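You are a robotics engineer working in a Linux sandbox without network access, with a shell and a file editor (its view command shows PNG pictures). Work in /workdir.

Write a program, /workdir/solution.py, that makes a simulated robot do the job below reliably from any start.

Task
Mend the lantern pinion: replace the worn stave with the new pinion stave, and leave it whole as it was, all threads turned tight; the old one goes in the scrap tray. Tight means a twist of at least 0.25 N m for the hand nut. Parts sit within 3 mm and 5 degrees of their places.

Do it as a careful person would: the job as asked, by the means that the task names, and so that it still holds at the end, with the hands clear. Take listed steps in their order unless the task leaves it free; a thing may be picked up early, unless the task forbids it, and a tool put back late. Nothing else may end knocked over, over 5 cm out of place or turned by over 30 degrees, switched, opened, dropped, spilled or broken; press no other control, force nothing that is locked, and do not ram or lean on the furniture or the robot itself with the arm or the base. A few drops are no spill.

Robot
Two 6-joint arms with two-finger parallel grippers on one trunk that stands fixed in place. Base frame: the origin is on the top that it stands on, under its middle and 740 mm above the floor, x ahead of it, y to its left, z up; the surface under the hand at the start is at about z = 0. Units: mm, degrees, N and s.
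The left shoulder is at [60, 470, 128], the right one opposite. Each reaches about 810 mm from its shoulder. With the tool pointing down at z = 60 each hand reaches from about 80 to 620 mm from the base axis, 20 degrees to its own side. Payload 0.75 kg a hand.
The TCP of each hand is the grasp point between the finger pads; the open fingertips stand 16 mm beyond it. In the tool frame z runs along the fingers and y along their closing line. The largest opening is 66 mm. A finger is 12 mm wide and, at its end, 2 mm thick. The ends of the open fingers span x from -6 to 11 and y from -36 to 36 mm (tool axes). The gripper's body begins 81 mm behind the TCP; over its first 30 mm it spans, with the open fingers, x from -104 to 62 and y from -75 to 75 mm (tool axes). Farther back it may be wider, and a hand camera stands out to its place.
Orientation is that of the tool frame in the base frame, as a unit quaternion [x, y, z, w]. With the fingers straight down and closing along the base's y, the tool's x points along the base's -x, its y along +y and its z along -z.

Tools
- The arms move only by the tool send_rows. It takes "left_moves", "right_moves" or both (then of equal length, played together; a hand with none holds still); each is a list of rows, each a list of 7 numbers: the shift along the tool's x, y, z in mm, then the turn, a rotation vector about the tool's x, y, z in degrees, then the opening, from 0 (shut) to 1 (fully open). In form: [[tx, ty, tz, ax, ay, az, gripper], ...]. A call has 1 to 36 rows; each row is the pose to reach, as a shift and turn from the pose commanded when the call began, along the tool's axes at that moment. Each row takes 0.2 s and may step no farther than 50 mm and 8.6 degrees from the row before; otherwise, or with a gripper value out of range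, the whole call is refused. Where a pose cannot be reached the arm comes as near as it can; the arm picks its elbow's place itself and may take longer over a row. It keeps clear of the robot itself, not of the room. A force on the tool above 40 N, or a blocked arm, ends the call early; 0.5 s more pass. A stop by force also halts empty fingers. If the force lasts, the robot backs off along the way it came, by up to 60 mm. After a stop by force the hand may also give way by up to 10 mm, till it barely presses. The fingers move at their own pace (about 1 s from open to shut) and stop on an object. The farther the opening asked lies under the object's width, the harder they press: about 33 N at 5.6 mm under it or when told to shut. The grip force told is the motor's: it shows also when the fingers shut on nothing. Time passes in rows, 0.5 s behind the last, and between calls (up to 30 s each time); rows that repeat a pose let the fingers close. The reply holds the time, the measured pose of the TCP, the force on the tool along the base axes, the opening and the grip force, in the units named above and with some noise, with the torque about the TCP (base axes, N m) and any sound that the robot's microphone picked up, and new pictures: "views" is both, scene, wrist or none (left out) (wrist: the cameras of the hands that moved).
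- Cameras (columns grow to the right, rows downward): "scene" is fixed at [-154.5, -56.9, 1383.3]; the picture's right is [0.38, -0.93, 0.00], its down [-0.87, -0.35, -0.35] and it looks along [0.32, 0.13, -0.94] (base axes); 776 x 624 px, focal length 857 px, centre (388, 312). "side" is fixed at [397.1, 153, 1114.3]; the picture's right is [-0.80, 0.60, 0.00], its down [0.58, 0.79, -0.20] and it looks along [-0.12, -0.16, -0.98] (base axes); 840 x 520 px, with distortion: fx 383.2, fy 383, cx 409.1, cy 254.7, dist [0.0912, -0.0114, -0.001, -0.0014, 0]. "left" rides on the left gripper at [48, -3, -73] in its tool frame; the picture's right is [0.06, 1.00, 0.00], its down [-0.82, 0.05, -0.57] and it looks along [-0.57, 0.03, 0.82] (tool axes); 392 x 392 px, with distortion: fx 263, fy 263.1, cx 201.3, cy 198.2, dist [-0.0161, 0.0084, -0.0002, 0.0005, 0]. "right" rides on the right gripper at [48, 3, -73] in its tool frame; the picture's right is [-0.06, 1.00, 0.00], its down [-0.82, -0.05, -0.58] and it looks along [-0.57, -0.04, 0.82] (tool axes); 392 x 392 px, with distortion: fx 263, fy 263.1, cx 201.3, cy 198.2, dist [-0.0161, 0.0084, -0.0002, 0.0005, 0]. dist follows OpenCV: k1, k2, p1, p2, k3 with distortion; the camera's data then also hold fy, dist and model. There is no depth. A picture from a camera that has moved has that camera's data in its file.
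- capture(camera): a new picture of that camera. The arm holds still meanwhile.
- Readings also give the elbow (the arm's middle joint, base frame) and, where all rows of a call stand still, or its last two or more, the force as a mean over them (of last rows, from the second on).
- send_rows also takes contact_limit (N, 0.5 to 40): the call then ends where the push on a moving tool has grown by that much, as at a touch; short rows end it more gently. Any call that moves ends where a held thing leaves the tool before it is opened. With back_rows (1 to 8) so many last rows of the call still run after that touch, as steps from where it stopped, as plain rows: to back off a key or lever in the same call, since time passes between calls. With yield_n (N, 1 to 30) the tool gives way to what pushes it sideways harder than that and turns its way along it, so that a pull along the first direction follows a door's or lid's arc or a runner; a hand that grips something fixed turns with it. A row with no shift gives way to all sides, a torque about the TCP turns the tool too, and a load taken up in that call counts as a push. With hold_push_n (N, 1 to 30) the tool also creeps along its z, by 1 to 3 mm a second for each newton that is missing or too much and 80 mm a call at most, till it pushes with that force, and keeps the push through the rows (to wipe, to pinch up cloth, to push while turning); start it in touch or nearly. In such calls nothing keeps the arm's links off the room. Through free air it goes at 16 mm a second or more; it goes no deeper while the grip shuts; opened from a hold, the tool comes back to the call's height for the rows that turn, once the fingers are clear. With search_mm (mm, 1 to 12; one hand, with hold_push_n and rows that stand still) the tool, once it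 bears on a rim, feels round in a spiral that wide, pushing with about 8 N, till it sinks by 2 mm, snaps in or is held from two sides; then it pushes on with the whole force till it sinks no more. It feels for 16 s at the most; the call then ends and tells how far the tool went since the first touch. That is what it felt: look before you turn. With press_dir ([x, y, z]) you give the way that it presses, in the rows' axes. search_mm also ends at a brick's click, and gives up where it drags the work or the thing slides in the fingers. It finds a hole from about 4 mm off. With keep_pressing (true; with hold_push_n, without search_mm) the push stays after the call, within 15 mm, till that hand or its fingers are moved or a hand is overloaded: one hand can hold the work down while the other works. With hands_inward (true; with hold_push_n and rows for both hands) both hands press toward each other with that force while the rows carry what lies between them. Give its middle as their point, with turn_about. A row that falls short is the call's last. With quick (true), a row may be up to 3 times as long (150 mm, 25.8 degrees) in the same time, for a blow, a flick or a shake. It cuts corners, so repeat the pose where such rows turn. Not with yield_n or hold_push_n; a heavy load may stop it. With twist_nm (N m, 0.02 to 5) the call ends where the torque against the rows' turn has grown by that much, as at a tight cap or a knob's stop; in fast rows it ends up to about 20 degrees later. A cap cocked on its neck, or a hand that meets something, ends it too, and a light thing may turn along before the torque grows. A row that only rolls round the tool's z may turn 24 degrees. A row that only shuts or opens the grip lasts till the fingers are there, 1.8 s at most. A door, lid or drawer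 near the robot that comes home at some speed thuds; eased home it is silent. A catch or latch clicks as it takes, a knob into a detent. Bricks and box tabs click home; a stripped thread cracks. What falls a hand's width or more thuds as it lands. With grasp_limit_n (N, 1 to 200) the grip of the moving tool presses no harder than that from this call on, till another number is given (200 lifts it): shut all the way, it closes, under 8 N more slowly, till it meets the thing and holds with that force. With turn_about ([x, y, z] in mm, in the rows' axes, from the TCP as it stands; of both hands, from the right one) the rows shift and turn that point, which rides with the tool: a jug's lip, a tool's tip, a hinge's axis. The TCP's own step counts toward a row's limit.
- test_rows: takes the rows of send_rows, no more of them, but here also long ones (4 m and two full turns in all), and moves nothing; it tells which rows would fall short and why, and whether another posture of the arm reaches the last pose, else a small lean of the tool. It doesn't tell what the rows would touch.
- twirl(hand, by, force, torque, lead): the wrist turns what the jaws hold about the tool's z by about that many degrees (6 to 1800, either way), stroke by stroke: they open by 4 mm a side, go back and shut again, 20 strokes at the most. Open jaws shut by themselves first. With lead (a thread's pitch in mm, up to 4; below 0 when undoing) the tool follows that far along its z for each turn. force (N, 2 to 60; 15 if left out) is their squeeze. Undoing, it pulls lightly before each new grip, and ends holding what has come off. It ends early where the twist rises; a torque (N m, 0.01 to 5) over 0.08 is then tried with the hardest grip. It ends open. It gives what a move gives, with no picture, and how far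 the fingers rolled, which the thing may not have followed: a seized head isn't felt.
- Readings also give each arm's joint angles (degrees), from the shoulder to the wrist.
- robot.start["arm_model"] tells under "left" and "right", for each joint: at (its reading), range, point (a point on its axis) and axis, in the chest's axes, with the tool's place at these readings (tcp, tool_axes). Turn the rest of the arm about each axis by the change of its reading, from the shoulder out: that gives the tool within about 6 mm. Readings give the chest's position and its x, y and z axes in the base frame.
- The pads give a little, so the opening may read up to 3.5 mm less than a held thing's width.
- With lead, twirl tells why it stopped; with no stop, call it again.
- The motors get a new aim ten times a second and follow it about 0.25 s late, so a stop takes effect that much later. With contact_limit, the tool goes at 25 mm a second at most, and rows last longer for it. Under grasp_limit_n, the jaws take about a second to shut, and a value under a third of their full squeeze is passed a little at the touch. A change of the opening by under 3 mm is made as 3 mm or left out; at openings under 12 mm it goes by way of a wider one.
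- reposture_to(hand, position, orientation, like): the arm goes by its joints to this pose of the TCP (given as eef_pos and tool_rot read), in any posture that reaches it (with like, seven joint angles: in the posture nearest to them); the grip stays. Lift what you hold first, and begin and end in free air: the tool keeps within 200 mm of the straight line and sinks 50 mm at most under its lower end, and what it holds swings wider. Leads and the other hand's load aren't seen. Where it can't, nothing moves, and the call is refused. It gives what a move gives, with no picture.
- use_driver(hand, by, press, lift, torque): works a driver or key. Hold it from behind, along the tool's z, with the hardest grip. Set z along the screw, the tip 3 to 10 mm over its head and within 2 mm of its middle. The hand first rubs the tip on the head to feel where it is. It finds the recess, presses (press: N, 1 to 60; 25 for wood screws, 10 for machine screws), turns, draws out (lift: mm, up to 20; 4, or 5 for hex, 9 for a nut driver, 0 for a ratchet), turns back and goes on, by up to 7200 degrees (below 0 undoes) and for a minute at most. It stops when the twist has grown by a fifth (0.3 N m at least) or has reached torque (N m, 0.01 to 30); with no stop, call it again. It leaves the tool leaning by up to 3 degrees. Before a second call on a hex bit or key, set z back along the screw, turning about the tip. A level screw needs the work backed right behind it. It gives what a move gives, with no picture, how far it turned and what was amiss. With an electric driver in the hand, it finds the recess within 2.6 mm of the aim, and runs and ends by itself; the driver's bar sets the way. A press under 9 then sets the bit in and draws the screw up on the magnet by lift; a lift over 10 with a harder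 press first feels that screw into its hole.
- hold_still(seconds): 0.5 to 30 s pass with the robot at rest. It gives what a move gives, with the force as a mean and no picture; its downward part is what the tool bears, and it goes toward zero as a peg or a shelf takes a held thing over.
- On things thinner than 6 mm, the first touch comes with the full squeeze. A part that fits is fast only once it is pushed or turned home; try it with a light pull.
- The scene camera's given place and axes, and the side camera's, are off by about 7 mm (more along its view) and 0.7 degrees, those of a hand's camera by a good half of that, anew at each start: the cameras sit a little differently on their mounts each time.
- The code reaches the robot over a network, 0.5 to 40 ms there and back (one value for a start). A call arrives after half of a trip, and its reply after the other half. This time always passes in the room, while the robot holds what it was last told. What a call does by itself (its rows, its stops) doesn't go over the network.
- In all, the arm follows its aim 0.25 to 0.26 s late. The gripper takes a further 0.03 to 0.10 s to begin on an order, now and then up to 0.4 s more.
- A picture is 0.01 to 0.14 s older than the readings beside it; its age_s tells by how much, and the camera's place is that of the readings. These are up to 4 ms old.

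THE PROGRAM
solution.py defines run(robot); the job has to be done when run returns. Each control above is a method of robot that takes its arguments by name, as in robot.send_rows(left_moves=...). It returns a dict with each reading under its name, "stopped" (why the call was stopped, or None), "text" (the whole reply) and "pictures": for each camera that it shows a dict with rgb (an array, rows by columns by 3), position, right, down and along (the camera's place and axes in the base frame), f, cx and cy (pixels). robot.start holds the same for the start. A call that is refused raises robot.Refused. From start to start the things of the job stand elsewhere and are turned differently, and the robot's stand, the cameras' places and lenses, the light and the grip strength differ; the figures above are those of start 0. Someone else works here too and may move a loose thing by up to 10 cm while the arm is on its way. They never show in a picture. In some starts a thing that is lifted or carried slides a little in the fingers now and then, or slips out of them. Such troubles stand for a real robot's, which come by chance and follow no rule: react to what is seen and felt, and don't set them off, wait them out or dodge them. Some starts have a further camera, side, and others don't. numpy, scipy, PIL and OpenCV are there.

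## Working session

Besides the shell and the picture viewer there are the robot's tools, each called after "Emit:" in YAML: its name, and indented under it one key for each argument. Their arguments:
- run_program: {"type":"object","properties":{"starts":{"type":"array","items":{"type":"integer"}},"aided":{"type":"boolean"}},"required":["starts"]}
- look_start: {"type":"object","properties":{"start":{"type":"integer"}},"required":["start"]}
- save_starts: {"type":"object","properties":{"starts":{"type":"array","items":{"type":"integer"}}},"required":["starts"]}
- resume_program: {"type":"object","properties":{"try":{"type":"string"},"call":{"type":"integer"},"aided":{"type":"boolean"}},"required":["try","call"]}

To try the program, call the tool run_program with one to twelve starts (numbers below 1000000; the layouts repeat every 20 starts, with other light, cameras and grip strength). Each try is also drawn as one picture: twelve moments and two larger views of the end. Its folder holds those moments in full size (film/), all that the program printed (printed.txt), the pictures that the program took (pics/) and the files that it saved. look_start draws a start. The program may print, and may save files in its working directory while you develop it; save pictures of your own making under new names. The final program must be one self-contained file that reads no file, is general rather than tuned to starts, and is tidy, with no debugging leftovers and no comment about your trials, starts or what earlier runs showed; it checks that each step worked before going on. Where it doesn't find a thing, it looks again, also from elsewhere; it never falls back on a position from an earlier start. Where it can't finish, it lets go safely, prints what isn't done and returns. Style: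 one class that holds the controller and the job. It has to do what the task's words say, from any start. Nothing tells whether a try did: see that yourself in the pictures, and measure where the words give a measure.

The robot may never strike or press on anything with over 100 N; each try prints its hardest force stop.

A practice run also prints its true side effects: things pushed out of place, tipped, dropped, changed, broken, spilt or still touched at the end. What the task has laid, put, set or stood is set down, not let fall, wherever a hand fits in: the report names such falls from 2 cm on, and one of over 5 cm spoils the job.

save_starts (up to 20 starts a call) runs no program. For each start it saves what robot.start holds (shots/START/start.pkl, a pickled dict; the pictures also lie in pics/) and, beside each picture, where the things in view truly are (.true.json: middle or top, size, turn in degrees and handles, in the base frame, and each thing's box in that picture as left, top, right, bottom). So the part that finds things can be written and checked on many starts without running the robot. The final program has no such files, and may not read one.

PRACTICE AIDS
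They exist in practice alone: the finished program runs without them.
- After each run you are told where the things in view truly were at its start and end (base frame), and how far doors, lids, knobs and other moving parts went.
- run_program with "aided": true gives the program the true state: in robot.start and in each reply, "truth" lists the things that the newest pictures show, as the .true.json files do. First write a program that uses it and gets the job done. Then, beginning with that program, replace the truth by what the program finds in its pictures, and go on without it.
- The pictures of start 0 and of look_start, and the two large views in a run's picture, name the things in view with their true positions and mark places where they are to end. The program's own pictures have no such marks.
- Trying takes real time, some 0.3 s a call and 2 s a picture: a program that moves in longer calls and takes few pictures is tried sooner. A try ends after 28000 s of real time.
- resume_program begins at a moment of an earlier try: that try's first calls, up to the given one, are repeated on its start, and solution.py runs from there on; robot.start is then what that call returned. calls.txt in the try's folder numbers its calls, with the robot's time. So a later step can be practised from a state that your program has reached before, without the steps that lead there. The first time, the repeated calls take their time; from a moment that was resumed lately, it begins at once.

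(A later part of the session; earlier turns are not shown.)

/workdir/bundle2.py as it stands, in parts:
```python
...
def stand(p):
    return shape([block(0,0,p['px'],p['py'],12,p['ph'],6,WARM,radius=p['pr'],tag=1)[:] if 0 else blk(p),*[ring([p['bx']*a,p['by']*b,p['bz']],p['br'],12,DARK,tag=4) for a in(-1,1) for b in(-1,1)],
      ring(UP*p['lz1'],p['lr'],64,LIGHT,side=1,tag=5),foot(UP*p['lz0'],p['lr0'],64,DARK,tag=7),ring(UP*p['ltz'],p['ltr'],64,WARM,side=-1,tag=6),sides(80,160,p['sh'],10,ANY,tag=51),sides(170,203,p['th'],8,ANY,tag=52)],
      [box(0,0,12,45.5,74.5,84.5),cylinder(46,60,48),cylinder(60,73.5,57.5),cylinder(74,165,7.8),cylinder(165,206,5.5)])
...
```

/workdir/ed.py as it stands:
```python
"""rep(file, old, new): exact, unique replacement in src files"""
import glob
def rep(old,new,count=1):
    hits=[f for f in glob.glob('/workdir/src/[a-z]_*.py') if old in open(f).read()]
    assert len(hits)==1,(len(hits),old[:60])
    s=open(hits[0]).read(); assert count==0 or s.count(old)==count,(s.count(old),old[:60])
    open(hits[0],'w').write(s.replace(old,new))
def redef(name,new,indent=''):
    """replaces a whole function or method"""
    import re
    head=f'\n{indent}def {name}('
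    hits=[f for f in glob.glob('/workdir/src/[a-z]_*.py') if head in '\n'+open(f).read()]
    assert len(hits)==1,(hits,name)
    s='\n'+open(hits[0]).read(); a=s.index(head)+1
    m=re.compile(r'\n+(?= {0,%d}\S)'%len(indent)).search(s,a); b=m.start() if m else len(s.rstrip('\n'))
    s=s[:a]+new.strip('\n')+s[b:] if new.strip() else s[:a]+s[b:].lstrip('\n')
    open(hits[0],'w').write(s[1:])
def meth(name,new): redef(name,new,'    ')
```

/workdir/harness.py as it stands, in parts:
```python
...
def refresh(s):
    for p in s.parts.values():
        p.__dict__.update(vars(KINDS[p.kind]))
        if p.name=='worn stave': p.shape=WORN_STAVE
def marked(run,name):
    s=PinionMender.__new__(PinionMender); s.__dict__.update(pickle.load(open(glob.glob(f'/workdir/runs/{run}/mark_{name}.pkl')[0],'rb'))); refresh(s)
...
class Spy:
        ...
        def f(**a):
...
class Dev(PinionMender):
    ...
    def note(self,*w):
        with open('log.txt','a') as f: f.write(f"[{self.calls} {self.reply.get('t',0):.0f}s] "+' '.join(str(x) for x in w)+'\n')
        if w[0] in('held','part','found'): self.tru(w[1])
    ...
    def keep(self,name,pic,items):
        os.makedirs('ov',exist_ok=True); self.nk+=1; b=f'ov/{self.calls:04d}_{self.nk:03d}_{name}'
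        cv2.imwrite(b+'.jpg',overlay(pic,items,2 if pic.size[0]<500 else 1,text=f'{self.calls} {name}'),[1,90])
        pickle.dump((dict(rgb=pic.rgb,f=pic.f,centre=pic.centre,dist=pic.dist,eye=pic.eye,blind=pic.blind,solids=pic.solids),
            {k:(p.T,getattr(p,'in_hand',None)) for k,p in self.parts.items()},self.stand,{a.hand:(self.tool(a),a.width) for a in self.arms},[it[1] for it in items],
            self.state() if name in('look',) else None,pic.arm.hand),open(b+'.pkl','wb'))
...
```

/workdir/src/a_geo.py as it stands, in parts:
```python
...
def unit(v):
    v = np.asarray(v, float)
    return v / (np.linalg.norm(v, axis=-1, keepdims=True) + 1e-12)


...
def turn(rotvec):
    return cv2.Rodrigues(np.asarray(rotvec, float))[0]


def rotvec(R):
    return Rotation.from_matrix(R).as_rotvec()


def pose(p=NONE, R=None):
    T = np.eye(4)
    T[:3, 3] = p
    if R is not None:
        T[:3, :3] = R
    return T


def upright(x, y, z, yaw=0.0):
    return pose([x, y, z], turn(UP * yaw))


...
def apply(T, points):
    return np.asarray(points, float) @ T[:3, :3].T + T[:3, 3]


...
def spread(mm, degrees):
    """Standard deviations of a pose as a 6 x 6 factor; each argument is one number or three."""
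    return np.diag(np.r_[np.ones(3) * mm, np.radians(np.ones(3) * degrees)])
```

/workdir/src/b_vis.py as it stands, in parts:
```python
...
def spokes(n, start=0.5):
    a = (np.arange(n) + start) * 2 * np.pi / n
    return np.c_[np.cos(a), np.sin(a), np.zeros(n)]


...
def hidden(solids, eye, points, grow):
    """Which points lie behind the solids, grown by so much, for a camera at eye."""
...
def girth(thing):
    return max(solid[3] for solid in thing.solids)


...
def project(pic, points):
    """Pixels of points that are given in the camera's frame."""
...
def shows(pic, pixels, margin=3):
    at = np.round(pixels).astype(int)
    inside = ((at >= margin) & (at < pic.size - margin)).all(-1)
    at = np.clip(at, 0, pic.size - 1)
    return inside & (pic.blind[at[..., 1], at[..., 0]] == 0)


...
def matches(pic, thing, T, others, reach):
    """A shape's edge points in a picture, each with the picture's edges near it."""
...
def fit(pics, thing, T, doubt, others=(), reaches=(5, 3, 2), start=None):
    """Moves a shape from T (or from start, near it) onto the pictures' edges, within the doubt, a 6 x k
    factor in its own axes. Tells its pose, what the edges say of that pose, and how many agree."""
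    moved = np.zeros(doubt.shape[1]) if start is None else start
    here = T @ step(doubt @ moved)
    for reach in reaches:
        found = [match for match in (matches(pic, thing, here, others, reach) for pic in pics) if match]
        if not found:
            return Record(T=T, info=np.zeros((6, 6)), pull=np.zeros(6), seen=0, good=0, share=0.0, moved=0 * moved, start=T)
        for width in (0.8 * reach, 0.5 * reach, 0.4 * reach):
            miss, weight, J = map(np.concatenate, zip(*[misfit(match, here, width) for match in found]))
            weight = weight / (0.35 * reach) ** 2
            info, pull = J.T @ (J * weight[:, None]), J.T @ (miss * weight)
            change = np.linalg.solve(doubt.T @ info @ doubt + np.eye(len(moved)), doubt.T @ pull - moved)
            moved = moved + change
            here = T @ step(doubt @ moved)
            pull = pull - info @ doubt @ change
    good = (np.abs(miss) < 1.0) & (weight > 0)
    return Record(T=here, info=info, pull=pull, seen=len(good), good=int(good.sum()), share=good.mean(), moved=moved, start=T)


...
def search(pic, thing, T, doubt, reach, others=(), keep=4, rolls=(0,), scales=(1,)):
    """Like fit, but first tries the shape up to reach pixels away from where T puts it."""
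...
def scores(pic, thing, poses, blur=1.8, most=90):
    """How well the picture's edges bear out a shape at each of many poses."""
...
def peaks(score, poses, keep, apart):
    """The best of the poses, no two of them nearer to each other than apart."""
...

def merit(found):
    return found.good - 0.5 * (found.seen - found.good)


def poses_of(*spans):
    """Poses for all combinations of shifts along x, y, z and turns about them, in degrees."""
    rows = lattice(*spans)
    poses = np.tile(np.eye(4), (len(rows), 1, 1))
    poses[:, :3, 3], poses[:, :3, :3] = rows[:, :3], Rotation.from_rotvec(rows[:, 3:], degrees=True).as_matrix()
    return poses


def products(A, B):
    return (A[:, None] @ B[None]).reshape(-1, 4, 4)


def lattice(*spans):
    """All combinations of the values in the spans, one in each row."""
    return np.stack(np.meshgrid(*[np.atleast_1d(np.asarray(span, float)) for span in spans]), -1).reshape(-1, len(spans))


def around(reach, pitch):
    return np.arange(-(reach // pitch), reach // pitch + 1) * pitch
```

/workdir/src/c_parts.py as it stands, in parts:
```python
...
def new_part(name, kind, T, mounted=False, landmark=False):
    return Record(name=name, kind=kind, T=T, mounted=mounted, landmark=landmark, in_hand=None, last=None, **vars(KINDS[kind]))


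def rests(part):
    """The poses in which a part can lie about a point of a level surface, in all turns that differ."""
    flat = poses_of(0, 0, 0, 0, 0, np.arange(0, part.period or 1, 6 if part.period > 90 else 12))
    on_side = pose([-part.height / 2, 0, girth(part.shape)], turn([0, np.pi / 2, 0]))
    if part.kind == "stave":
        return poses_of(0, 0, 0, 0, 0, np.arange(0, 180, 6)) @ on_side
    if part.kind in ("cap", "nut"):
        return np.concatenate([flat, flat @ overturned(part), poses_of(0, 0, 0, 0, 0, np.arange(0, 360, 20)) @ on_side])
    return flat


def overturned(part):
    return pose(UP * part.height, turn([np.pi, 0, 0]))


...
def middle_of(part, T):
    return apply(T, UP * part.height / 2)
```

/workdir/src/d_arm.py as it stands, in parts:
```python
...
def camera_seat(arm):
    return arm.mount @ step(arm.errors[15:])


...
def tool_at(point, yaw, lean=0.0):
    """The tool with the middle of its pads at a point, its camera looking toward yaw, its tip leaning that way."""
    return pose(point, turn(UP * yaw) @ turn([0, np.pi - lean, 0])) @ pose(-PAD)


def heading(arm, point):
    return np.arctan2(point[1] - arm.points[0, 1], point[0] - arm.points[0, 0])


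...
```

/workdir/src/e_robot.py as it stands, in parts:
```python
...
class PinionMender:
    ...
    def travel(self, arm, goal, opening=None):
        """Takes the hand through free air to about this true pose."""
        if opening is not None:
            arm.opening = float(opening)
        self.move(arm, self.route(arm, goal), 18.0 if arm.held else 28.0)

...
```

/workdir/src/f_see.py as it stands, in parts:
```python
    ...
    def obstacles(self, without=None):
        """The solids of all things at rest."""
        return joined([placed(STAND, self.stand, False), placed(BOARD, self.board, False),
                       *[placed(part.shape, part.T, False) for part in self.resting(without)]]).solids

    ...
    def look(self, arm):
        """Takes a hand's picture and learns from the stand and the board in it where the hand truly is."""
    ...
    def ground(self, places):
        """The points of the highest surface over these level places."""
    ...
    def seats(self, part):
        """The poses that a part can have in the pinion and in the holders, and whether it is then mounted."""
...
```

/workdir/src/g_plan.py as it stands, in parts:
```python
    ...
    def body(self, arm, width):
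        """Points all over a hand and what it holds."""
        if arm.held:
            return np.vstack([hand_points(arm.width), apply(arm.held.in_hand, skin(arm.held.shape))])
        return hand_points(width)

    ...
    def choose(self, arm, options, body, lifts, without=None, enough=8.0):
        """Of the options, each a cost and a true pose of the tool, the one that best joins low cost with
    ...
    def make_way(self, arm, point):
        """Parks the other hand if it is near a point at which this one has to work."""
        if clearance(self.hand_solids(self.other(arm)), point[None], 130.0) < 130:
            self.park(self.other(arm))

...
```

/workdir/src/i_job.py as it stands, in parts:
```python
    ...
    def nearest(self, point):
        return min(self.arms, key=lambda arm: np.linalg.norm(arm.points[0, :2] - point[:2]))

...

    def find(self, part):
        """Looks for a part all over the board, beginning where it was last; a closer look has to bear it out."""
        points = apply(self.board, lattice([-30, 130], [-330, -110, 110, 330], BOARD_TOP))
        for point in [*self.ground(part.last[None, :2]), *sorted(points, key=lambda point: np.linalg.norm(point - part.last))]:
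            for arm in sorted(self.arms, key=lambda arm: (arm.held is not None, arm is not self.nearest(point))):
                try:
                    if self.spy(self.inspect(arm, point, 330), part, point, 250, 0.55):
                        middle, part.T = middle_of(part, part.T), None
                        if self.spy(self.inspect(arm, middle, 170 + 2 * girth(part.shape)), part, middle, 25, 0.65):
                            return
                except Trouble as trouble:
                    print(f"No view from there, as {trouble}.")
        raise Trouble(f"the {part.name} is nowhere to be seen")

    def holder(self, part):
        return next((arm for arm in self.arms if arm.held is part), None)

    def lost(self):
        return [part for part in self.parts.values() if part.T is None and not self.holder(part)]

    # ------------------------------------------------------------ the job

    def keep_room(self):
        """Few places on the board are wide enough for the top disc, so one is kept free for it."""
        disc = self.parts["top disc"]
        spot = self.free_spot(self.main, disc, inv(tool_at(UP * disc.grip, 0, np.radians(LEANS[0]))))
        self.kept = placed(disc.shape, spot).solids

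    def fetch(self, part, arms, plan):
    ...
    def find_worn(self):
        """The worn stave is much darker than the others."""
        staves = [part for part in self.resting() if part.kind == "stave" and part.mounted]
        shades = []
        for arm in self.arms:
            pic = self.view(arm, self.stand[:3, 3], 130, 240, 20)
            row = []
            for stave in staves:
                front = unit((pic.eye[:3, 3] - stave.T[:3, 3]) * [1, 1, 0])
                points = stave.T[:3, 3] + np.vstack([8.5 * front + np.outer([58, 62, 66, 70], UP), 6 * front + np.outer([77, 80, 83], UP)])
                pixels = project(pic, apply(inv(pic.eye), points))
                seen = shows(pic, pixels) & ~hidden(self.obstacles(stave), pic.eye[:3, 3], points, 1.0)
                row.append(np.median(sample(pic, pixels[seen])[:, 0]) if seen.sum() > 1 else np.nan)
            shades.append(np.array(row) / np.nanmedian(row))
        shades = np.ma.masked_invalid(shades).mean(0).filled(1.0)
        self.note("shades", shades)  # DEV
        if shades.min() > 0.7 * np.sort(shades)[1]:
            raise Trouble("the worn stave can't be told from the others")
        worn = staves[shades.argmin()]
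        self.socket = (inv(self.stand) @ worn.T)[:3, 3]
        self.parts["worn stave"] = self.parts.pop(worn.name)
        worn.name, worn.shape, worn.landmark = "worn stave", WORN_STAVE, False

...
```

```bash
cd /workdir && python3 - <<'E'
from ed import *
rep("seen=0, good=0, share=0.0, moved","seen=0, good=0, share=0.0, even=0.0, moved")
rep('''    return Record(T=here, info=info, pull=pull, seen=len(good), good=int(good.sum()), share=good.mean(), moved=moved, start=T)
''','''    normals = np.vstack([match.normals for match in found])
    slant = (np.arctan2(normals[:, 1], normals[:, 0]) % np.pi * 4 / np.pi).astype(int)
    even = min((good[slant == k].sum() + 1) / ((slant == k).sum() + 1) for k in range(4))
    return Record(T=here, info=info, pull=pull, seen=len(good), good=int(good.sum()), share=good.mean(), even=even,
                  moved=moved, start=T)
''')
rep('''factor in its own axes. Tells its pose, what the edges say of that pose, and how many agree."""''',
'''factor in its own axes. Tells its pose, what the edges say of that pose, how many agree, and what share
    agrees of those at the slant that does worst."""''')
redef('hunt','''
def merit(found):
    return found.good - 0.5 * (found.seen - found.good)


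def credit(found):
    """How far a fit is to be believed when the thing might be anywhere."""
    return found.share * min(1.0, 0.4 + found.even) * found.good / (found.good + 6)


def hunt(pics, thing, poses, doubt, others=(), keep=5, apart=2.0, blur=1.8, rank=merit):
    """Fits a shape from the most promising of many poses; tells the best fit."""
    score = sum(scores(pic, thing, poses, blur) for pic in pics)
    return max((fit(pics, thing, T, doubt, others) for T in peaks(score, poses, keep, apart)), key=rank)


def warmth(pic, thing, poses):
    """How much redder than blue the picture is inside a round shape, at each of many poses."""
    _, z0, z1, r, _ = max(thing.solids, key=lambda solid: solid[3] * (solid[2] - solid[1]))
    points = np.vstack([0.6 * r * spokes(5) + UP * (z0 + z1) / 2, np.outer([0.8 * z0 + 0.2 * z1, 0.2 * z0 + 0.8 * z1], UP)])
    views = inv(pic.eye) @ poses
    at = np.clip(project(pic, points @ views[:, :3, :3].transpose(0, 2, 1) + views[:, None, :3, 3]), 0, pic.size - 1).astype(int)
    colour = pic.image[at[..., 1], at[..., 0]] + 10
    return np.median(np.log(colour[..., 0] / colour[..., 2]), 1)
''')
s=open('/workdir/src/b_vis.py').read()
old='''def merit(found):
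    return found.good - 0.5 * (found.seen - found.good)


def poses_of'''
assert s.count(old)==1; open('/workdir/src/b_vis.py','w').write(s.replace(old,'def poses_of'))
redef('rests','''
def rests(part):
    """For each way in which a part can lie on a level surface, its poses about a point in all turns that differ."""
    flat = poses_of(0, 0, 0, 0, 0, np.arange(0, part.period or 1, 6 if part.period > 90 else 12))
    on_side = pose([-part.height / 2, 0, girth(part.shape)], turn([0, np.pi / 2, 0]))
    if part.kind == "stave":
        return [poses_of(0, 0, 0, 0, 0, np.arange(0, 180, 6)) @ on_side]
    if part.kind in ("cap", "nut"):
        return [flat, flat @ overturned(part), poses_of(0, 0, 0, 0, 0, np.arange(0, 360, 15)) @ on_side]
    return [flat]
''')
meth('spy','''
    def spy(self, pic, part, point, reach, least):
        """Looks for a part in a hand's picture, up to reach from a point; tells whether it is there with
        the least credit."""
        solids, eye = self.obstacles(), pic.eye[:3, 3]
        pitch = np.linalg.norm(point - eye) / (60 if girth(part.shape) > 40 else 85)
        places = self.ground(point[:2] + lattice(around(reach, pitch), around(reach, pitch)))
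        places = places[shows(pic, project(pic, apply(inv(pic.eye), places + UP * 8)), 8)
                        & ~hidden(solids, eye, places + UP * 10, -1.0) & (np.linalg.norm(places - eye, axis=1) < 480)]
        places = np.array([pose(place) for place in places]).reshape(-1, 4, 4)
        part.T = None
        for poses, mounted in self.seats(part) + [(products(places, rest), False) for rest in rests(part)]:
            poses = poses[np.abs(poses[:, :2, 3] - point[:2]).max(1) < reach + part.height]
            if part.warm:
                poses = poses[warmth(pic, part.shape, poses) > 0.25]
            if not len(poses):
                continue
            doubt = spread(1.0, 1.0) if mounted else spread(2.5, 4.0)
            found = hunt([pic], part.shape, poses, doubt, solids, keep=6, apart=5.0, blur=2.2, rank=credit)
            self.note("spy", part.name, mounted, found.good, found.seen, round(found.even, 2), "credit", round(credit(found), 2), found.T[:3, 2:].T.round(1).ravel())  # DEV
            self.keep("spy", pic, [(part.shape, found.T, solids)])  # DEV
            if credit(found) > least:
                part.T, part.mounted, least = found.start, mounted, credit(found) + 0.03
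                if not mounted:
                    part.T = upright(0, 0, 0, rotvec(found.T[:3, :3] @ found.start[:3, :3].T)[2]) @ part.T
                    part.T[:3, 3] += middle_of(part, found.T) - middle_of(part, part.T)
        if part.T is not None:  # DEV
            self.note("found", part.name, part.mounted, part.T[:3, 2:].T.round(1).ravel())  # DEV
        return part.T is not None
''')
rep("part, point, 250, 0.55)","part, point, 250, 0.4)")
rep("part, middle, 25, 0.65)","part, middle, 25, 0.5)")
rep("in_hand=None, last=None, **vars","in_hand=None, last=None,\n                  warm=kind not in (\"washer\", \"tray\"), **vars")
rep('''worn.name, worn.shape, worn.landmark = "worn stave", WORN_STAVE, False''','''worn.name, worn.shape, worn.warm, worn.landmark = "worn stave", WORN_STAVE, False, False''')
s=open('/workdir/harness.py').read()
s=s.replace("        if p.name=='worn stave': p.shape=WORN_STAVE\n","        p.warm=p.kind not in('washer','tray') and p.name!='worn stave'\n        if p.name=='worn stave': p.shape=WORN_STAVE\n")
open('/workdir/harness.py','w').write(s)
E
cat > t11.py <<'E'
from harness import *
import glob
for run in ('020_start19','020_start10','020_start13','020_start2'):
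  calls=[int(f.split('/')[-1][:4]) for f in sorted(glob.glob(f'runs/{run}/ov/*spy.jpg'))]
  for c in sorted(set(calls)):
    s,pic=at(run,c); s.keep=lambda *a:None
    for p in s.lost()[:1]:
        t=time.time(); print('==',run,c,p.name,s.spy(pic,p,s.ground(p.last[None,:2])[0],250,0.4),time.time()-t)
# parts at rest on the board
for run,c in (('020_start10',421),('020_start2',358),('020_start2',356),('020_start13',362)):
  try: s,pic=at(run,c)
  except Exception: continue
  s.keep=lambda *a:None
  for n in ('thread cap','hand nut','washer','top disc'):
    p=s.parts[n]; T=p.T; p.T=None; px=project(pic,apply(inv(pic.eye),T[:3,3]))
    print('==',run,c,n,T[:3,3],'visible',shows(pic,px)); s.spy(pic,p,s.stand[:3,3],250,0.4); p.T=T
E
python3 t11.py
```

```text
spy new stave False 45 51 0.6 credit 0.78 [  -0.    -0.     1.   302.  -195.6   11.3]
spy new stave False 27 39 0.67 credit 0.57 [   0.6    0.8    0.   277.9 -228.6   32.3]
found new stave False [   0.     0.     1.   301.9 -195.9   11.3]
== 020_start19 18 new stave True 5.407841444015503
spy scrap tray False 114 116 0.96 credit 0.93 [ -0.   -0.    1.  259.1 278.3   9.8]
found scrap tray False [  0.    0.    1.  259.1 277.8   9.7]
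== 020_start19 20 scrap tray True 8.482313632965088
spy hand nut False 99 109 0.83 credit 0.86 [ -0.   -0.1   1.  309.7  44.6 149.6]
spy hand nut False 93 137 0.62 credit 0.64 [  0.   -0.   -1.  310.5  42.1 169.9]
spy hand nut False 78 127 0.45 credit 0.49 [ -1.   -0.    0.  227.6  70.2  64.9]
found hand nut False [  0.    0.    1.  309.6  44.1 149.6]
== 020_start19 210 hand nut True 3.9340367317199707
spy worn stave True 0 0 0.0 credit 0.0 [  0.    0.    1.  254.7 -10.5  61. ]
spy worn stave False 59 64 0.81 credit 0.84 [ -0.    1.    0.  260.2 231.6  17.7]
found worn stave False [ -0.    1.    0.  260.2 231.6  18.4]
== 020_start19 408 worn stave True 10.533378839492798
spy worn stave True 0 0 0.0 credit 0.0 [  0.    0.    1.  254.7 -10.5  61. ]
spy worn stave False 59 64 0.73 credit 0.84 [ -0.    1.    0.  259.4 231.5  19.1]
found worn stave False [ -0.    1.    0.  259.4 231.5  19.9]
== 020_start19 410 worn stave True 9.879517316818237
spy new stave False 49 53 0.88 credit 0.82 [  -0.    -0.     1.   301.8 -301.7   11.4]
spy new stave False 26 31 0.5 credit 0.61 [  -0.     1.    -0.1  375.7 -347.7   21.2]
found new stave False [   0.     0.     1.   301.7 -301.7   11.4]
== 020_start10 18 new stave True 4.3170249462127686
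spy scrap tray False 91 92 0.95 credit 0.93 [  0.   -0.    1.  260.  173.6   9.9]
found scrap tray False [  0.    0.    1.  260.  173.6   9.9]
== 020_start10 20 scrap tray True 6.427675724029541
spy worn stave True 15 38 0.32 credit 0.2 [   0.     0.     1.   256.1 -118.1   61.2]
spy worn stave False 61 64 0.86 credit 0.87 [  0.2   1.    0.  250.2 128.2  19.2]
found worn stave False [  0.2   1.    0.  250.2 128.2  21. ]
== 020_start10 421 worn stave True 8.755533218383789
spy new stave False 47 53 0.5 credit 0.71 [  -0.    -0.     1.   296.6 -148.5   11.2]
spy new stave False 35 38 0.91 credit 0.79 [   0.6    0.8    0.   278.5 -173.3   32.7]
found new stave False [   0.6    0.8    0.   278.5 -173.4   34. ]
== 020_start13 18 new stave True 3.2917261123657227
spy scrap tray False 103 116 0.73 credit 0.84 [  0.   -0.    1.  255.8 325.2   6.7]
found scrap tray False [  0.    0.    1.  256.5 324.9   6.6]
== 020_start13 20 scrap tray True 8.627435445785522
spy worn stave True 0 0 0.0 credit 0.0 [  0.    0.    1.  249.5  37.5  61. ]
spy worn stave False 56 63 0.7 credit 0.8 [  0.    1.   -0.  252.6 280.8  22.5]
found worn stave False [  0.    1.    0.  252.6 280.7  21.1]
== 020_start13 445 worn stave True 10.848458051681519
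spy new stave False 47 53 0.67 credit 0.79 [  -0.    -0.     1.   298.6 -247.3   11.4]
spy new stave False 23 41 0.5 credit 0.4 [  -0.     1.     0.   365.9 -298.2   20.2]
found new stave False [   0.     0.     1.   298.5 -247.5   11.4]
== 020_start2 18 new stave True 4.205125570297241
spy scrap tray False 92 92 1.0 credit 0.94 [  0.   -0.    1.  257.5 227.7  10.6]
found scrap tray False [  0.    0.    1.  257.7 227.6  10.6]
== 020_start2 20 scrap tray True 6.388989210128784
spy worn stave True 6 33 0.24 credit 0.06 [ -0.   -0.    1.  251.9 -64.5  61.7]
spy worn stave False 63 65 0.92 credit 0.88 [ -0.    1.    0.  262.5 182.9  19.8]
found worn stave False [ -0.    1.    0.  262.5 182.9  20.9]
== 020_start2 424 worn stave True 8.961534976959229
== 020_start10 421 thread cap [ 460.15 -295.14   12.01] visible True
spy thread cap True 1 62 0.04 credit 0.0 [  0.    0.    1.  290.9 -97.5 196. ]
spy thread cap False 19 64 0.22 credit 0.14 [ -0.    0.    1.  291.9 -19.4  47.3]
spy thread cap False 24 68 0.3 credit 0.2 [ -0.    0.   -1.  290.6 -14.4  69.3]
spy thread cap False 24 61 0.19 credit 0.18 [ -1.   -0.    0.  227.8 -52.9  58.8]
== 020_start10 421 hand nut [ 223.98 -233.34   12.97] visible False
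spy hand nut True 24 111 0.2 credit 0.1 [  0.   -0.    1.  290.9 -97.7 184.3]
spy hand nut False 38 85 0.23 credit 0.24 [ -0.    0.    1.  227.6 -12.   11.4]
spy hand nut False 31 71 0.35 credit 0.27 [ -0.   -0.   -1.  264.1 -44.4  63.2]
spy hand nut False 58 116 0.36 credit 0.35 [ -1.   -0.   -0.2 217.4 143.1  27.6]
== 020_start10 421 washer [ 470.27 -366.38   14.29] visible True
spy washer True 26 81 0.33 credit 0.19 [ -0.   -0.    1.  291.4 -96.9 178.5]
spy washer False 35 82 0.28 credit 0.25 [ -0.    0.1   1.  273.8 -51.2  74.2]
== 020_start10 421 top disc [ 446.72 -184.32   13.55] visible True
spy top disc True 46 239 0.1 credit 0.08 [ -0.   -0.    1.  291.  -97.4 200.8]
spy top disc False 70 210 0.27 credit 0.21 [  0.1   0.1   1.  299.9 -32.5  45.8]
== 020_start2 358 thread cap [ 224.08 -183.27   11.86] visible False
spy thread cap True 12 42 0.14 credit 0.1 [ -0.   -0.    1.  287.3 -43.  205.8]
spy thread cap False 19 57 0.33 credit 0.19 [ -0.   -0.    1.  290.4   4.1 134. ]
spy thread cap False 23 70 0.29 credit 0.18 [  -0.1   -0.    -1.   344.9 -116.7   66.5]
spy thread cap False 43 64 0.5 credit 0.53 [ -0.    1.   -0.  536.7 -45.9  13.5]
found thread cap False [ -0.    1.    0.  536.7 -45.9  13.4]
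== 020_start2 358 hand nut [ 461.37 -241.67   13.8 ] visible True
spy hand nut True 49 60 0.44 credit 0.61 [  0.    0.    1.  287.4 -43.2 178.6]
spy hand nut False 96 114 0.75 credit 0.79 [   0.    -0.     1.   459.3 -240.3   12.4]
spy hand nut False 78 130 0.44 credit 0.47 [  -0.2    0.1   -1.   458.5 -240.9   30.4]
spy hand nut False 101 116 0.54 credit 0.77 [  0.   -1.   -0.  511.2 -29.   29.1]
found hand nut False [   0.     0.     1.   459.4 -240.6   12.4]
== 020_start2 358 washer [ 466.67 -322.87   14.15] visible False
spy washer True 32 42 0.5 credit 0.58 [  0.    0.    1.  287.6 -42.8 188.2]
spy washer False 44 89 0.38 credit 0.34 [   0.1    0.     1.   377.3 -215.8   23.7]
found washer True [  0.    0.    1.  287.4 -43.4 187.5]
== 020_start2 358 top disc [ 443.05 -131.94   13.54] visible True
spy top disc True 37 93 0.14 credit 0.19 [  0.    0.    1.  287.5 -42.5 162.4]
spy top disc False 127 144 0.83 credit 0.84 [   0.     0.     1.   442.7 -131.9   11.5]
found top disc False [   0.     0.     1.   442.7 -131.9   11.5]
== 020_start2 356 thread cap [ 224.08 -183.27   11.86] visible True
spy thread cap True 14 61 0.17 credit 0.09 [ -0.    0.    1.  287.4 -43.1 208.1]
spy thread cap False 61 72 0.81 credit 0.77 [   0.    -0.     1.   224.4 -182.2   10.2]
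spy thread cap False 42 63 0.63 credit 0.58 [  -0.     0.    -1.   223.8 -183.5   28.2]
spy thread cap False 43 65 0.65 credit 0.58 [  -0.5   -0.9    0.1  228.5 -175.8   19.1]
found thread cap False [   0.     0.     1.   224.4 -182.3   10.2]
== 020_start2 356 hand nut [ 461.37 -241.67   13.8 ] visible True
spy hand nut True 60 114 0.48 credit 0.42 [  0.    0.    1.  286.4 -43.  187. ]
spy hand nut False 59 113 0.38 credit 0.37 [ -0.    0.    1.  288.6 -91.  136.3]
spy hand nut False 61 120 0.41 credit 0.37 [ -0.1   0.1  -1.  239.5 -67.4  92.1]
spy hand nut False 83 88 0.17 credit 0.5 [ -1.    0.   -0.2 221.3 -81.1  30.1]
found hand nut False [ -1.    0.    0.  221.5 -81.1  28.1]
== 020_start2 356 washer [ 466.67 -322.87   14.15] visible False
spy washer True 39 79 0.38 credit 0.34 [  0.   -0.    1.  286.6 -42.9 181.8]
spy washer False 30 89 0.29 credit 0.19 [   0.     0.     1.   413.  -173.8   29.8]
== 020_start2 356 top disc [ 443.05 -131.94   13.54] visible True
spy top disc True 68 238 0.24 credit 0.17 [  0.   -0.    1.  286.5 -43.3 205.2]
spy top disc False 144 153 0.92 credit 0.9 [   0.     0.     1.   439.6 -132.8   13.1]
found top disc False [   0.     0.     1.   439.8 -132.8   13.1]
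```

```bash
cd /workdir && python3 - <<'E'
from ed import *
rep("seen=0, good=0, share=0.0, even=0.0, moved","seen=0, good=0, share=0.0, moved")
rep('''    normals = np.vstack([match.normals for match in found])
    slant = (np.arctan2(normals[:, 1], normals[:, 0]) % np.pi * 4 / np.pi).astype(int)
    even = min((good[slant == k].sum() + 1) / ((slant == k).sum() + 1) for k in range(4))
    return Record(T=here, info=info, pull=pull, seen=len(good), good=int(good.sum()), share=good.mean(), even=even,
                  moved=moved, start=T)
''','''    return Record(T=here, info=info, pull=pull, seen=len(good), good=int(good.sum()), share=good.mean(), moved=moved,
                  start=T, matches=found, agree=good)
''')
rep('''factor in its own axes. Tells its pose, what the edges say of that pose, how many agree, and what share
    agrees of those at the slant that does worst."""''','''factor in its own axes. Tells its pose, what the edges say of that pose, and how many agree."""''')
redef('credit','''
def credit(found):
    """How far a fit to one picture is to be believed when the thing might be anywhere: 0 to 1. Edges of
    all slants have to agree, and points that crowd together count as one."""
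    if not found.seen:
        return 0.0
    pixels, normals = found.matches[0].pixels, found.matches[0].normals
    weight = 1 / np.sum(np.linalg.norm(pixels - pixels[:, None], axis=2) < 2, 1)
    slant = (np.arctan2(normals[:, 1], normals[:, 0]) % np.pi * 4 / np.pi).astype(int)
    seen, good = np.bincount(slant, weight), np.bincount(slant, weight * found.agree)
    return good.sum() / (seen.sum() + 4) * min(1.0, 0.4 + np.min((good + 1) / (seen + 1)))
''')
meth('spy','''
    def spy(self, pics, part, point, reach):
        """The likely poses of a part up to reach from a point, the likeliest first, each with its credit and
        whether it is mounted. They are sought in the first picture and checked in the others."""
        pic, solids, eye = pics[0], self.obstacles(), pics[0].eye[:3, 3]
        pitch = np.linalg.norm(point - eye) / (60 if girth(part.shape) > 40 else 85)
        places = self.ground(point[:2] + lattice(around(reach, pitch), around(reach, pitch)))
        places = places[shows(pic, project(pic, apply(inv(pic.eye), places + UP * 8)), 8)
                        & ~hidden(solids, eye, places + UP * 10, -1.0) & (np.linalg.norm(places - eye, axis=1) < 480)]
        places = np.array([pose(place) for place in places]).reshape(-1, 4, 4)
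        seats, finds = self.seats(part), []
        for k, (poses, mounted) in enumerate(seats + [(products(places, rest), False) for rest in rests(part)]):
            poses = poses[np.abs(poses[:, :2, 3] - point[:2]).max(1) < reach + part.height]
            if part.warm:
                poses = poses[warmth(pic, part.shape, poses) > 0.25]
            if not len(poses):
                continue
            doubt = spread(1.0, 1.0) if mounted else spread(2.5, 4.0)
            found = hunt([pic], part.shape, poses, doubt, solids, keep=6, apart=5.0, blur=2.2, rank=credit)
            T = found.start
            if not mounted:
                T = upright(0, 0, 0, rotvec(found.T[:3, :3] @ T[:3, :3].T)[2]) @ T
                T[:3, 3] += middle_of(part, found.T) - middle_of(part, T)
            credits = [credit(found)] + [credit(search(other, part.shape, found.T, doubt, 6, solids)) for other in pics[1:]]
            finds.append(Record(T=T, mounted=mounted, credit=(np.mean(credits) + min(credits)) / 2 + 0.08 * (k < len(seats))))
            self.note("spy", part.name, mounted, found.good, found.seen, "credit", np.round(credits, 2), found.T[:3, 2:].T.round(1).ravel())  # DEV
            self.keep("spy", pic, [(part.shape, found.T, solids)])  # DEV
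        return sorted((find for find in finds if find.credit > 0.42), key=lambda find: -find.credit)
''')
meth('find','''
    def find(self, part):
        """Looks for a part all over the board, beginning where it was last."""
        points = apply(self.board, lattice([-30, 130], [-330, -110, 110, 330], BOARD_TOP))
        for point in [*self.ground(part.last[None, :2]), *sorted(points, key=lambda point: np.linalg.norm(point - part.last))]:
            for arm in sorted(self.arms, key=lambda arm: (arm.held is not None, arm is not self.nearest(point))):
                try:
                    if self.find_near(arm, part, point):
                        return
                except Trouble as trouble:
                    print(f"No view from there, as {trouble}.")
        raise Trouble(f"the {part.name} is nowhere to be seen")

    def find_near(self, arm, part, point):
        """Looks for a part round a point, then closely and from another side; tells whether it is found."""
        far, checked = self.inspect(arm, point, 330), []
        for guess in self.spy([far], part, point, 250):
            middle = middle_of(part, guess.T)
            if all(np.linalg.norm(middle - other) > 20 for other in checked):
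                checked.append(middle)
                near = self.inspect(arm, middle, 170 + 2 * girth(part.shape), far.eye[:3, 3])
                finds = self.spy([near, far], part, middle, 25)
                if finds and finds[0].credit > 0.5:
                    part.T, part.mounted = finds[0].T, finds[0].mounted
                    self.note("found", part.name, part.mounted, part.T[:3, 2:].T.round(1).ravel())  # DEV
                    return True
        return False
''')
meth('inspect','''
    def inspect(self, arm, point, distance, before=None):
        """Looks down at a point from so far away or a little farther, from where the least is in the way,
        and from another side than an eye that looked before."""
        self.make_way(arm, point)
        solids, seat = self.obstacles(), camera_seat(arm)
        options = []
        for aside, lean, more in lattice(around(80, 20), [-15, 0, 15, 30], [0, 50, 100]):
            goal = tool_at(NONE, heading(arm, point) + np.radians(aside), np.radians(lean))
            goal[:3, 3] += point - apply(goal @ seat, (distance + more) * unit([0, -0.2, 1]))
            eye = apply(goal, seat[:3, 3])
            blocked = hidden(solids, eye, point + 15 * spokes(6) + UP * 10, -1.0).mean()
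            alike = 0 if before is None else max(0, 0.45 - np.linalg.norm(unit(eye - point) - unit(before - point)))
            options.append((abs(aside) / 20 + abs(lean) / 15 + more / 25 + 8 * blocked + 15 * alike, goal))
        goal = self.choose(arm, options, self.body(arm, FULL_OPENING), (0,), enough=25.0)
        self.travel(arm, goal, None if arm.held else FULL_OPENING)
        return self.look(arm)
''')
E
sed -i 's/s.spy(pic,p,s.ground(p.last\[None,:2\])\[0\],250,0.4)/len(s.spy([pic],p,s.ground(p.last[None,:2])[0],250))/; s/s.spy(pic,p,s.stand\[:3,3\],250,0.4)/s.spy([pic],p,s.stand[:3,3],250)/' t11.py; python3 t11.py | grep -v "credit \[0\.[0-3]"
```

```text
spy new stave False 45 51 credit [0.81] [  -0.    -0.     1.   302.  -195.6   11.3]
spy new stave False 27 39 credit [0.63] [   0.6    0.8    0.   277.9 -228.6   32.3]
== 020_start19 18 new stave 2 3.9897096157073975
spy scrap tray False 114 116 credit [0.94] [ -0.   -0.    1.  259.1 278.3   9.8]
== 020_start19 20 scrap tray 1 7.253798723220825
spy hand nut False 99 109 credit [0.79] [ -0.   -0.1   1.  309.7  44.6 149.6]
spy hand nut False 93 137 credit [0.58] [  0.   -0.   -1.  310.5  42.1 169.9]
spy hand nut False 44 82 credit [0.41] [  1.    0.    0.  211.4  80.2  63.1]
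== 020_start19 210 hand nut 2 3.7160909175872803
spy worn stave True 0 0 credit [0.] [  0.    0.    1.  254.7 -10.5  61. ]
spy worn stave False 59 64 credit [0.85] [ -0.    1.    0.  260.2 231.6  17.7]
== 020_start19 408 worn stave 1 10.023566007614136
spy worn stave True 0 0 credit [0.] [  0.    0.    1.  254.7 -10.5  61. ]
spy worn stave False 59 64 credit [0.86] [ -0.    1.    0.  259.4 231.5  19.1]
== 020_start19 410 worn stave 1 8.985342741012573
spy new stave False 49 53 credit [0.81] [  -0.    -0.     1.   301.8 -301.7   11.4]
spy new stave False 26 31 credit [0.73] [  -0.     1.    -0.1  375.7 -347.7   21.2]
== 020_start10 18 new stave 2 3.6867008209228516
spy scrap tray False 91 92 credit [0.95] [  0.   -0.    1.  260.  173.6   9.9]
== 020_start10 20 scrap tray 1 6.110164403915405
spy worn stave False 61 64 credit [0.87] [  0.2   1.    0.  250.2 128.2  19.2]
== 020_start10 421 worn stave 1 7.43043065071106
spy new stave False 47 53 credit [0.81] [  -0.    -0.     1.   296.6 -148.5   11.2]
spy new stave False 35 38 credit [0.84] [   0.6    0.8    0.   278.5 -173.3   32.7]
== 020_start13 18 new stave 2 3.1095378398895264
spy scrap tray False 103 116 credit [0.85] [  0.   -0.    1.  255.8 325.2   6.7]
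== 020_start13 20 scrap tray 1 7.9975621700286865
spy worn stave True 0 0 credit [0.] [  0.    0.    1.  249.5  37.5  61. ]
spy worn stave False 56 63 credit [0.84] [  0.    1.   -0.  252.6 280.8  22.5]
== 020_start13 445 worn stave 1 10.61080288887024
spy new stave False 47 53 credit [0.81] [  -0.    -0.     1.   298.6 -247.3   11.4]
spy new stave False 24 41 credit [0.58] [  -0.     1.    -0.   366.  -319.    19.9]
== 020_start2 18 new stave 2 4.185975074768066
spy scrap tray False 92 92 credit [0.96] [  0.   -0.    1.  257.5 227.7  10.6]
== 020_start2 20 scrap tray 1 6.1716532707214355
spy worn stave False 63 65 credit [0.9] [  0.    1.    0.  261.7 183.3  20.9]
== 020_start2 424 worn stave 1 8.955850839614868
== 020_start10 421 thread cap [ 460.15 -295.14   12.01] visible True
== 020_start10 421 hand nut [ 223.98 -233.34   12.97] visible False
== 020_start10 421 washer [ 470.27 -366.38   14.29] visible True
== 020_start10 421 top disc [ 446.72 -184.32   13.55] visible True
== 020_start2 358 thread cap [ 224.08 -183.27   11.86] visible False
spy thread cap False 21 28 credit [0.58] [ -0.    1.   -0.  516.3 -47.8  24. ]
== 020_start2 358 hand nut [ 461.37 -241.67   13.8 ] visible True
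spy hand nut True 49 60 credit [0.52] [  0.    0.    1.  287.4 -43.2 178.6]
spy hand nut False 96 114 credit [0.79] [   0.    -0.     1.   459.3 -240.3   12.4]
spy hand nut False 78 130 credit [0.63] [  -0.2    0.1   -1.   458.5 -240.9   30.4]
spy hand nut False 101 116 credit [0.65] [  0.   -1.   -0.  511.2 -29.   29.1]
== 020_start2 358 washer [ 466.67 -322.87   14.15] visible False
spy washer True 15 23 credit [0.6] [ -0.    0.    1.  287.3 -43.1 196.4]
== 020_start2 358 top disc [ 443.05 -131.94   13.54] visible True
spy top disc False 127 144 credit [0.85] [   0.     0.     1.   442.7 -131.9   11.5]
== 020_start2 356 thread cap [ 224.08 -183.27   11.86] visible True
spy thread cap False 61 72 credit [0.83] [   0.    -0.     1.   224.4 -182.2   10.2]
spy thread cap False 42 63 credit [0.6] [  -0.     0.    -1.   223.8 -183.5   28.2]
spy thread cap False 43 65 credit [0.61] [  -0.5   -0.9    0.1  228.5 -175.8   19.1]
== 020_start2 356 hand nut [ 461.37 -241.67   13.8 ] visible True
spy hand nut True 60 114 credit [0.42] [  0.    0.    1.  286.4 -43.  187. ]
spy hand nut False 22 28 credit [0.46] [  0.9  -0.3  -0.  288.   -2.6  90. ]
== 020_start2 356 washer [ 466.67 -322.87   14.15] visible False
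== 020_start2 356 top disc [ 443.05 -131.94   13.54] visible True
spy top disc False 144 153 credit [0.91] [   0.     0.     1.   439.6 -132.8   13.1]
```

```bash
cd /workdir && python3 - <<'E'
from ed import *
rep("finds[0].credit > 0.5:","finds[0].credit > 0.58:")
E
python3 -c "import harness" && cat solution.py
```

```text
import sys; sys.path.insert(0,'/workdir')
from harness import *
def run(robot):
    Dev(robot).go()
```

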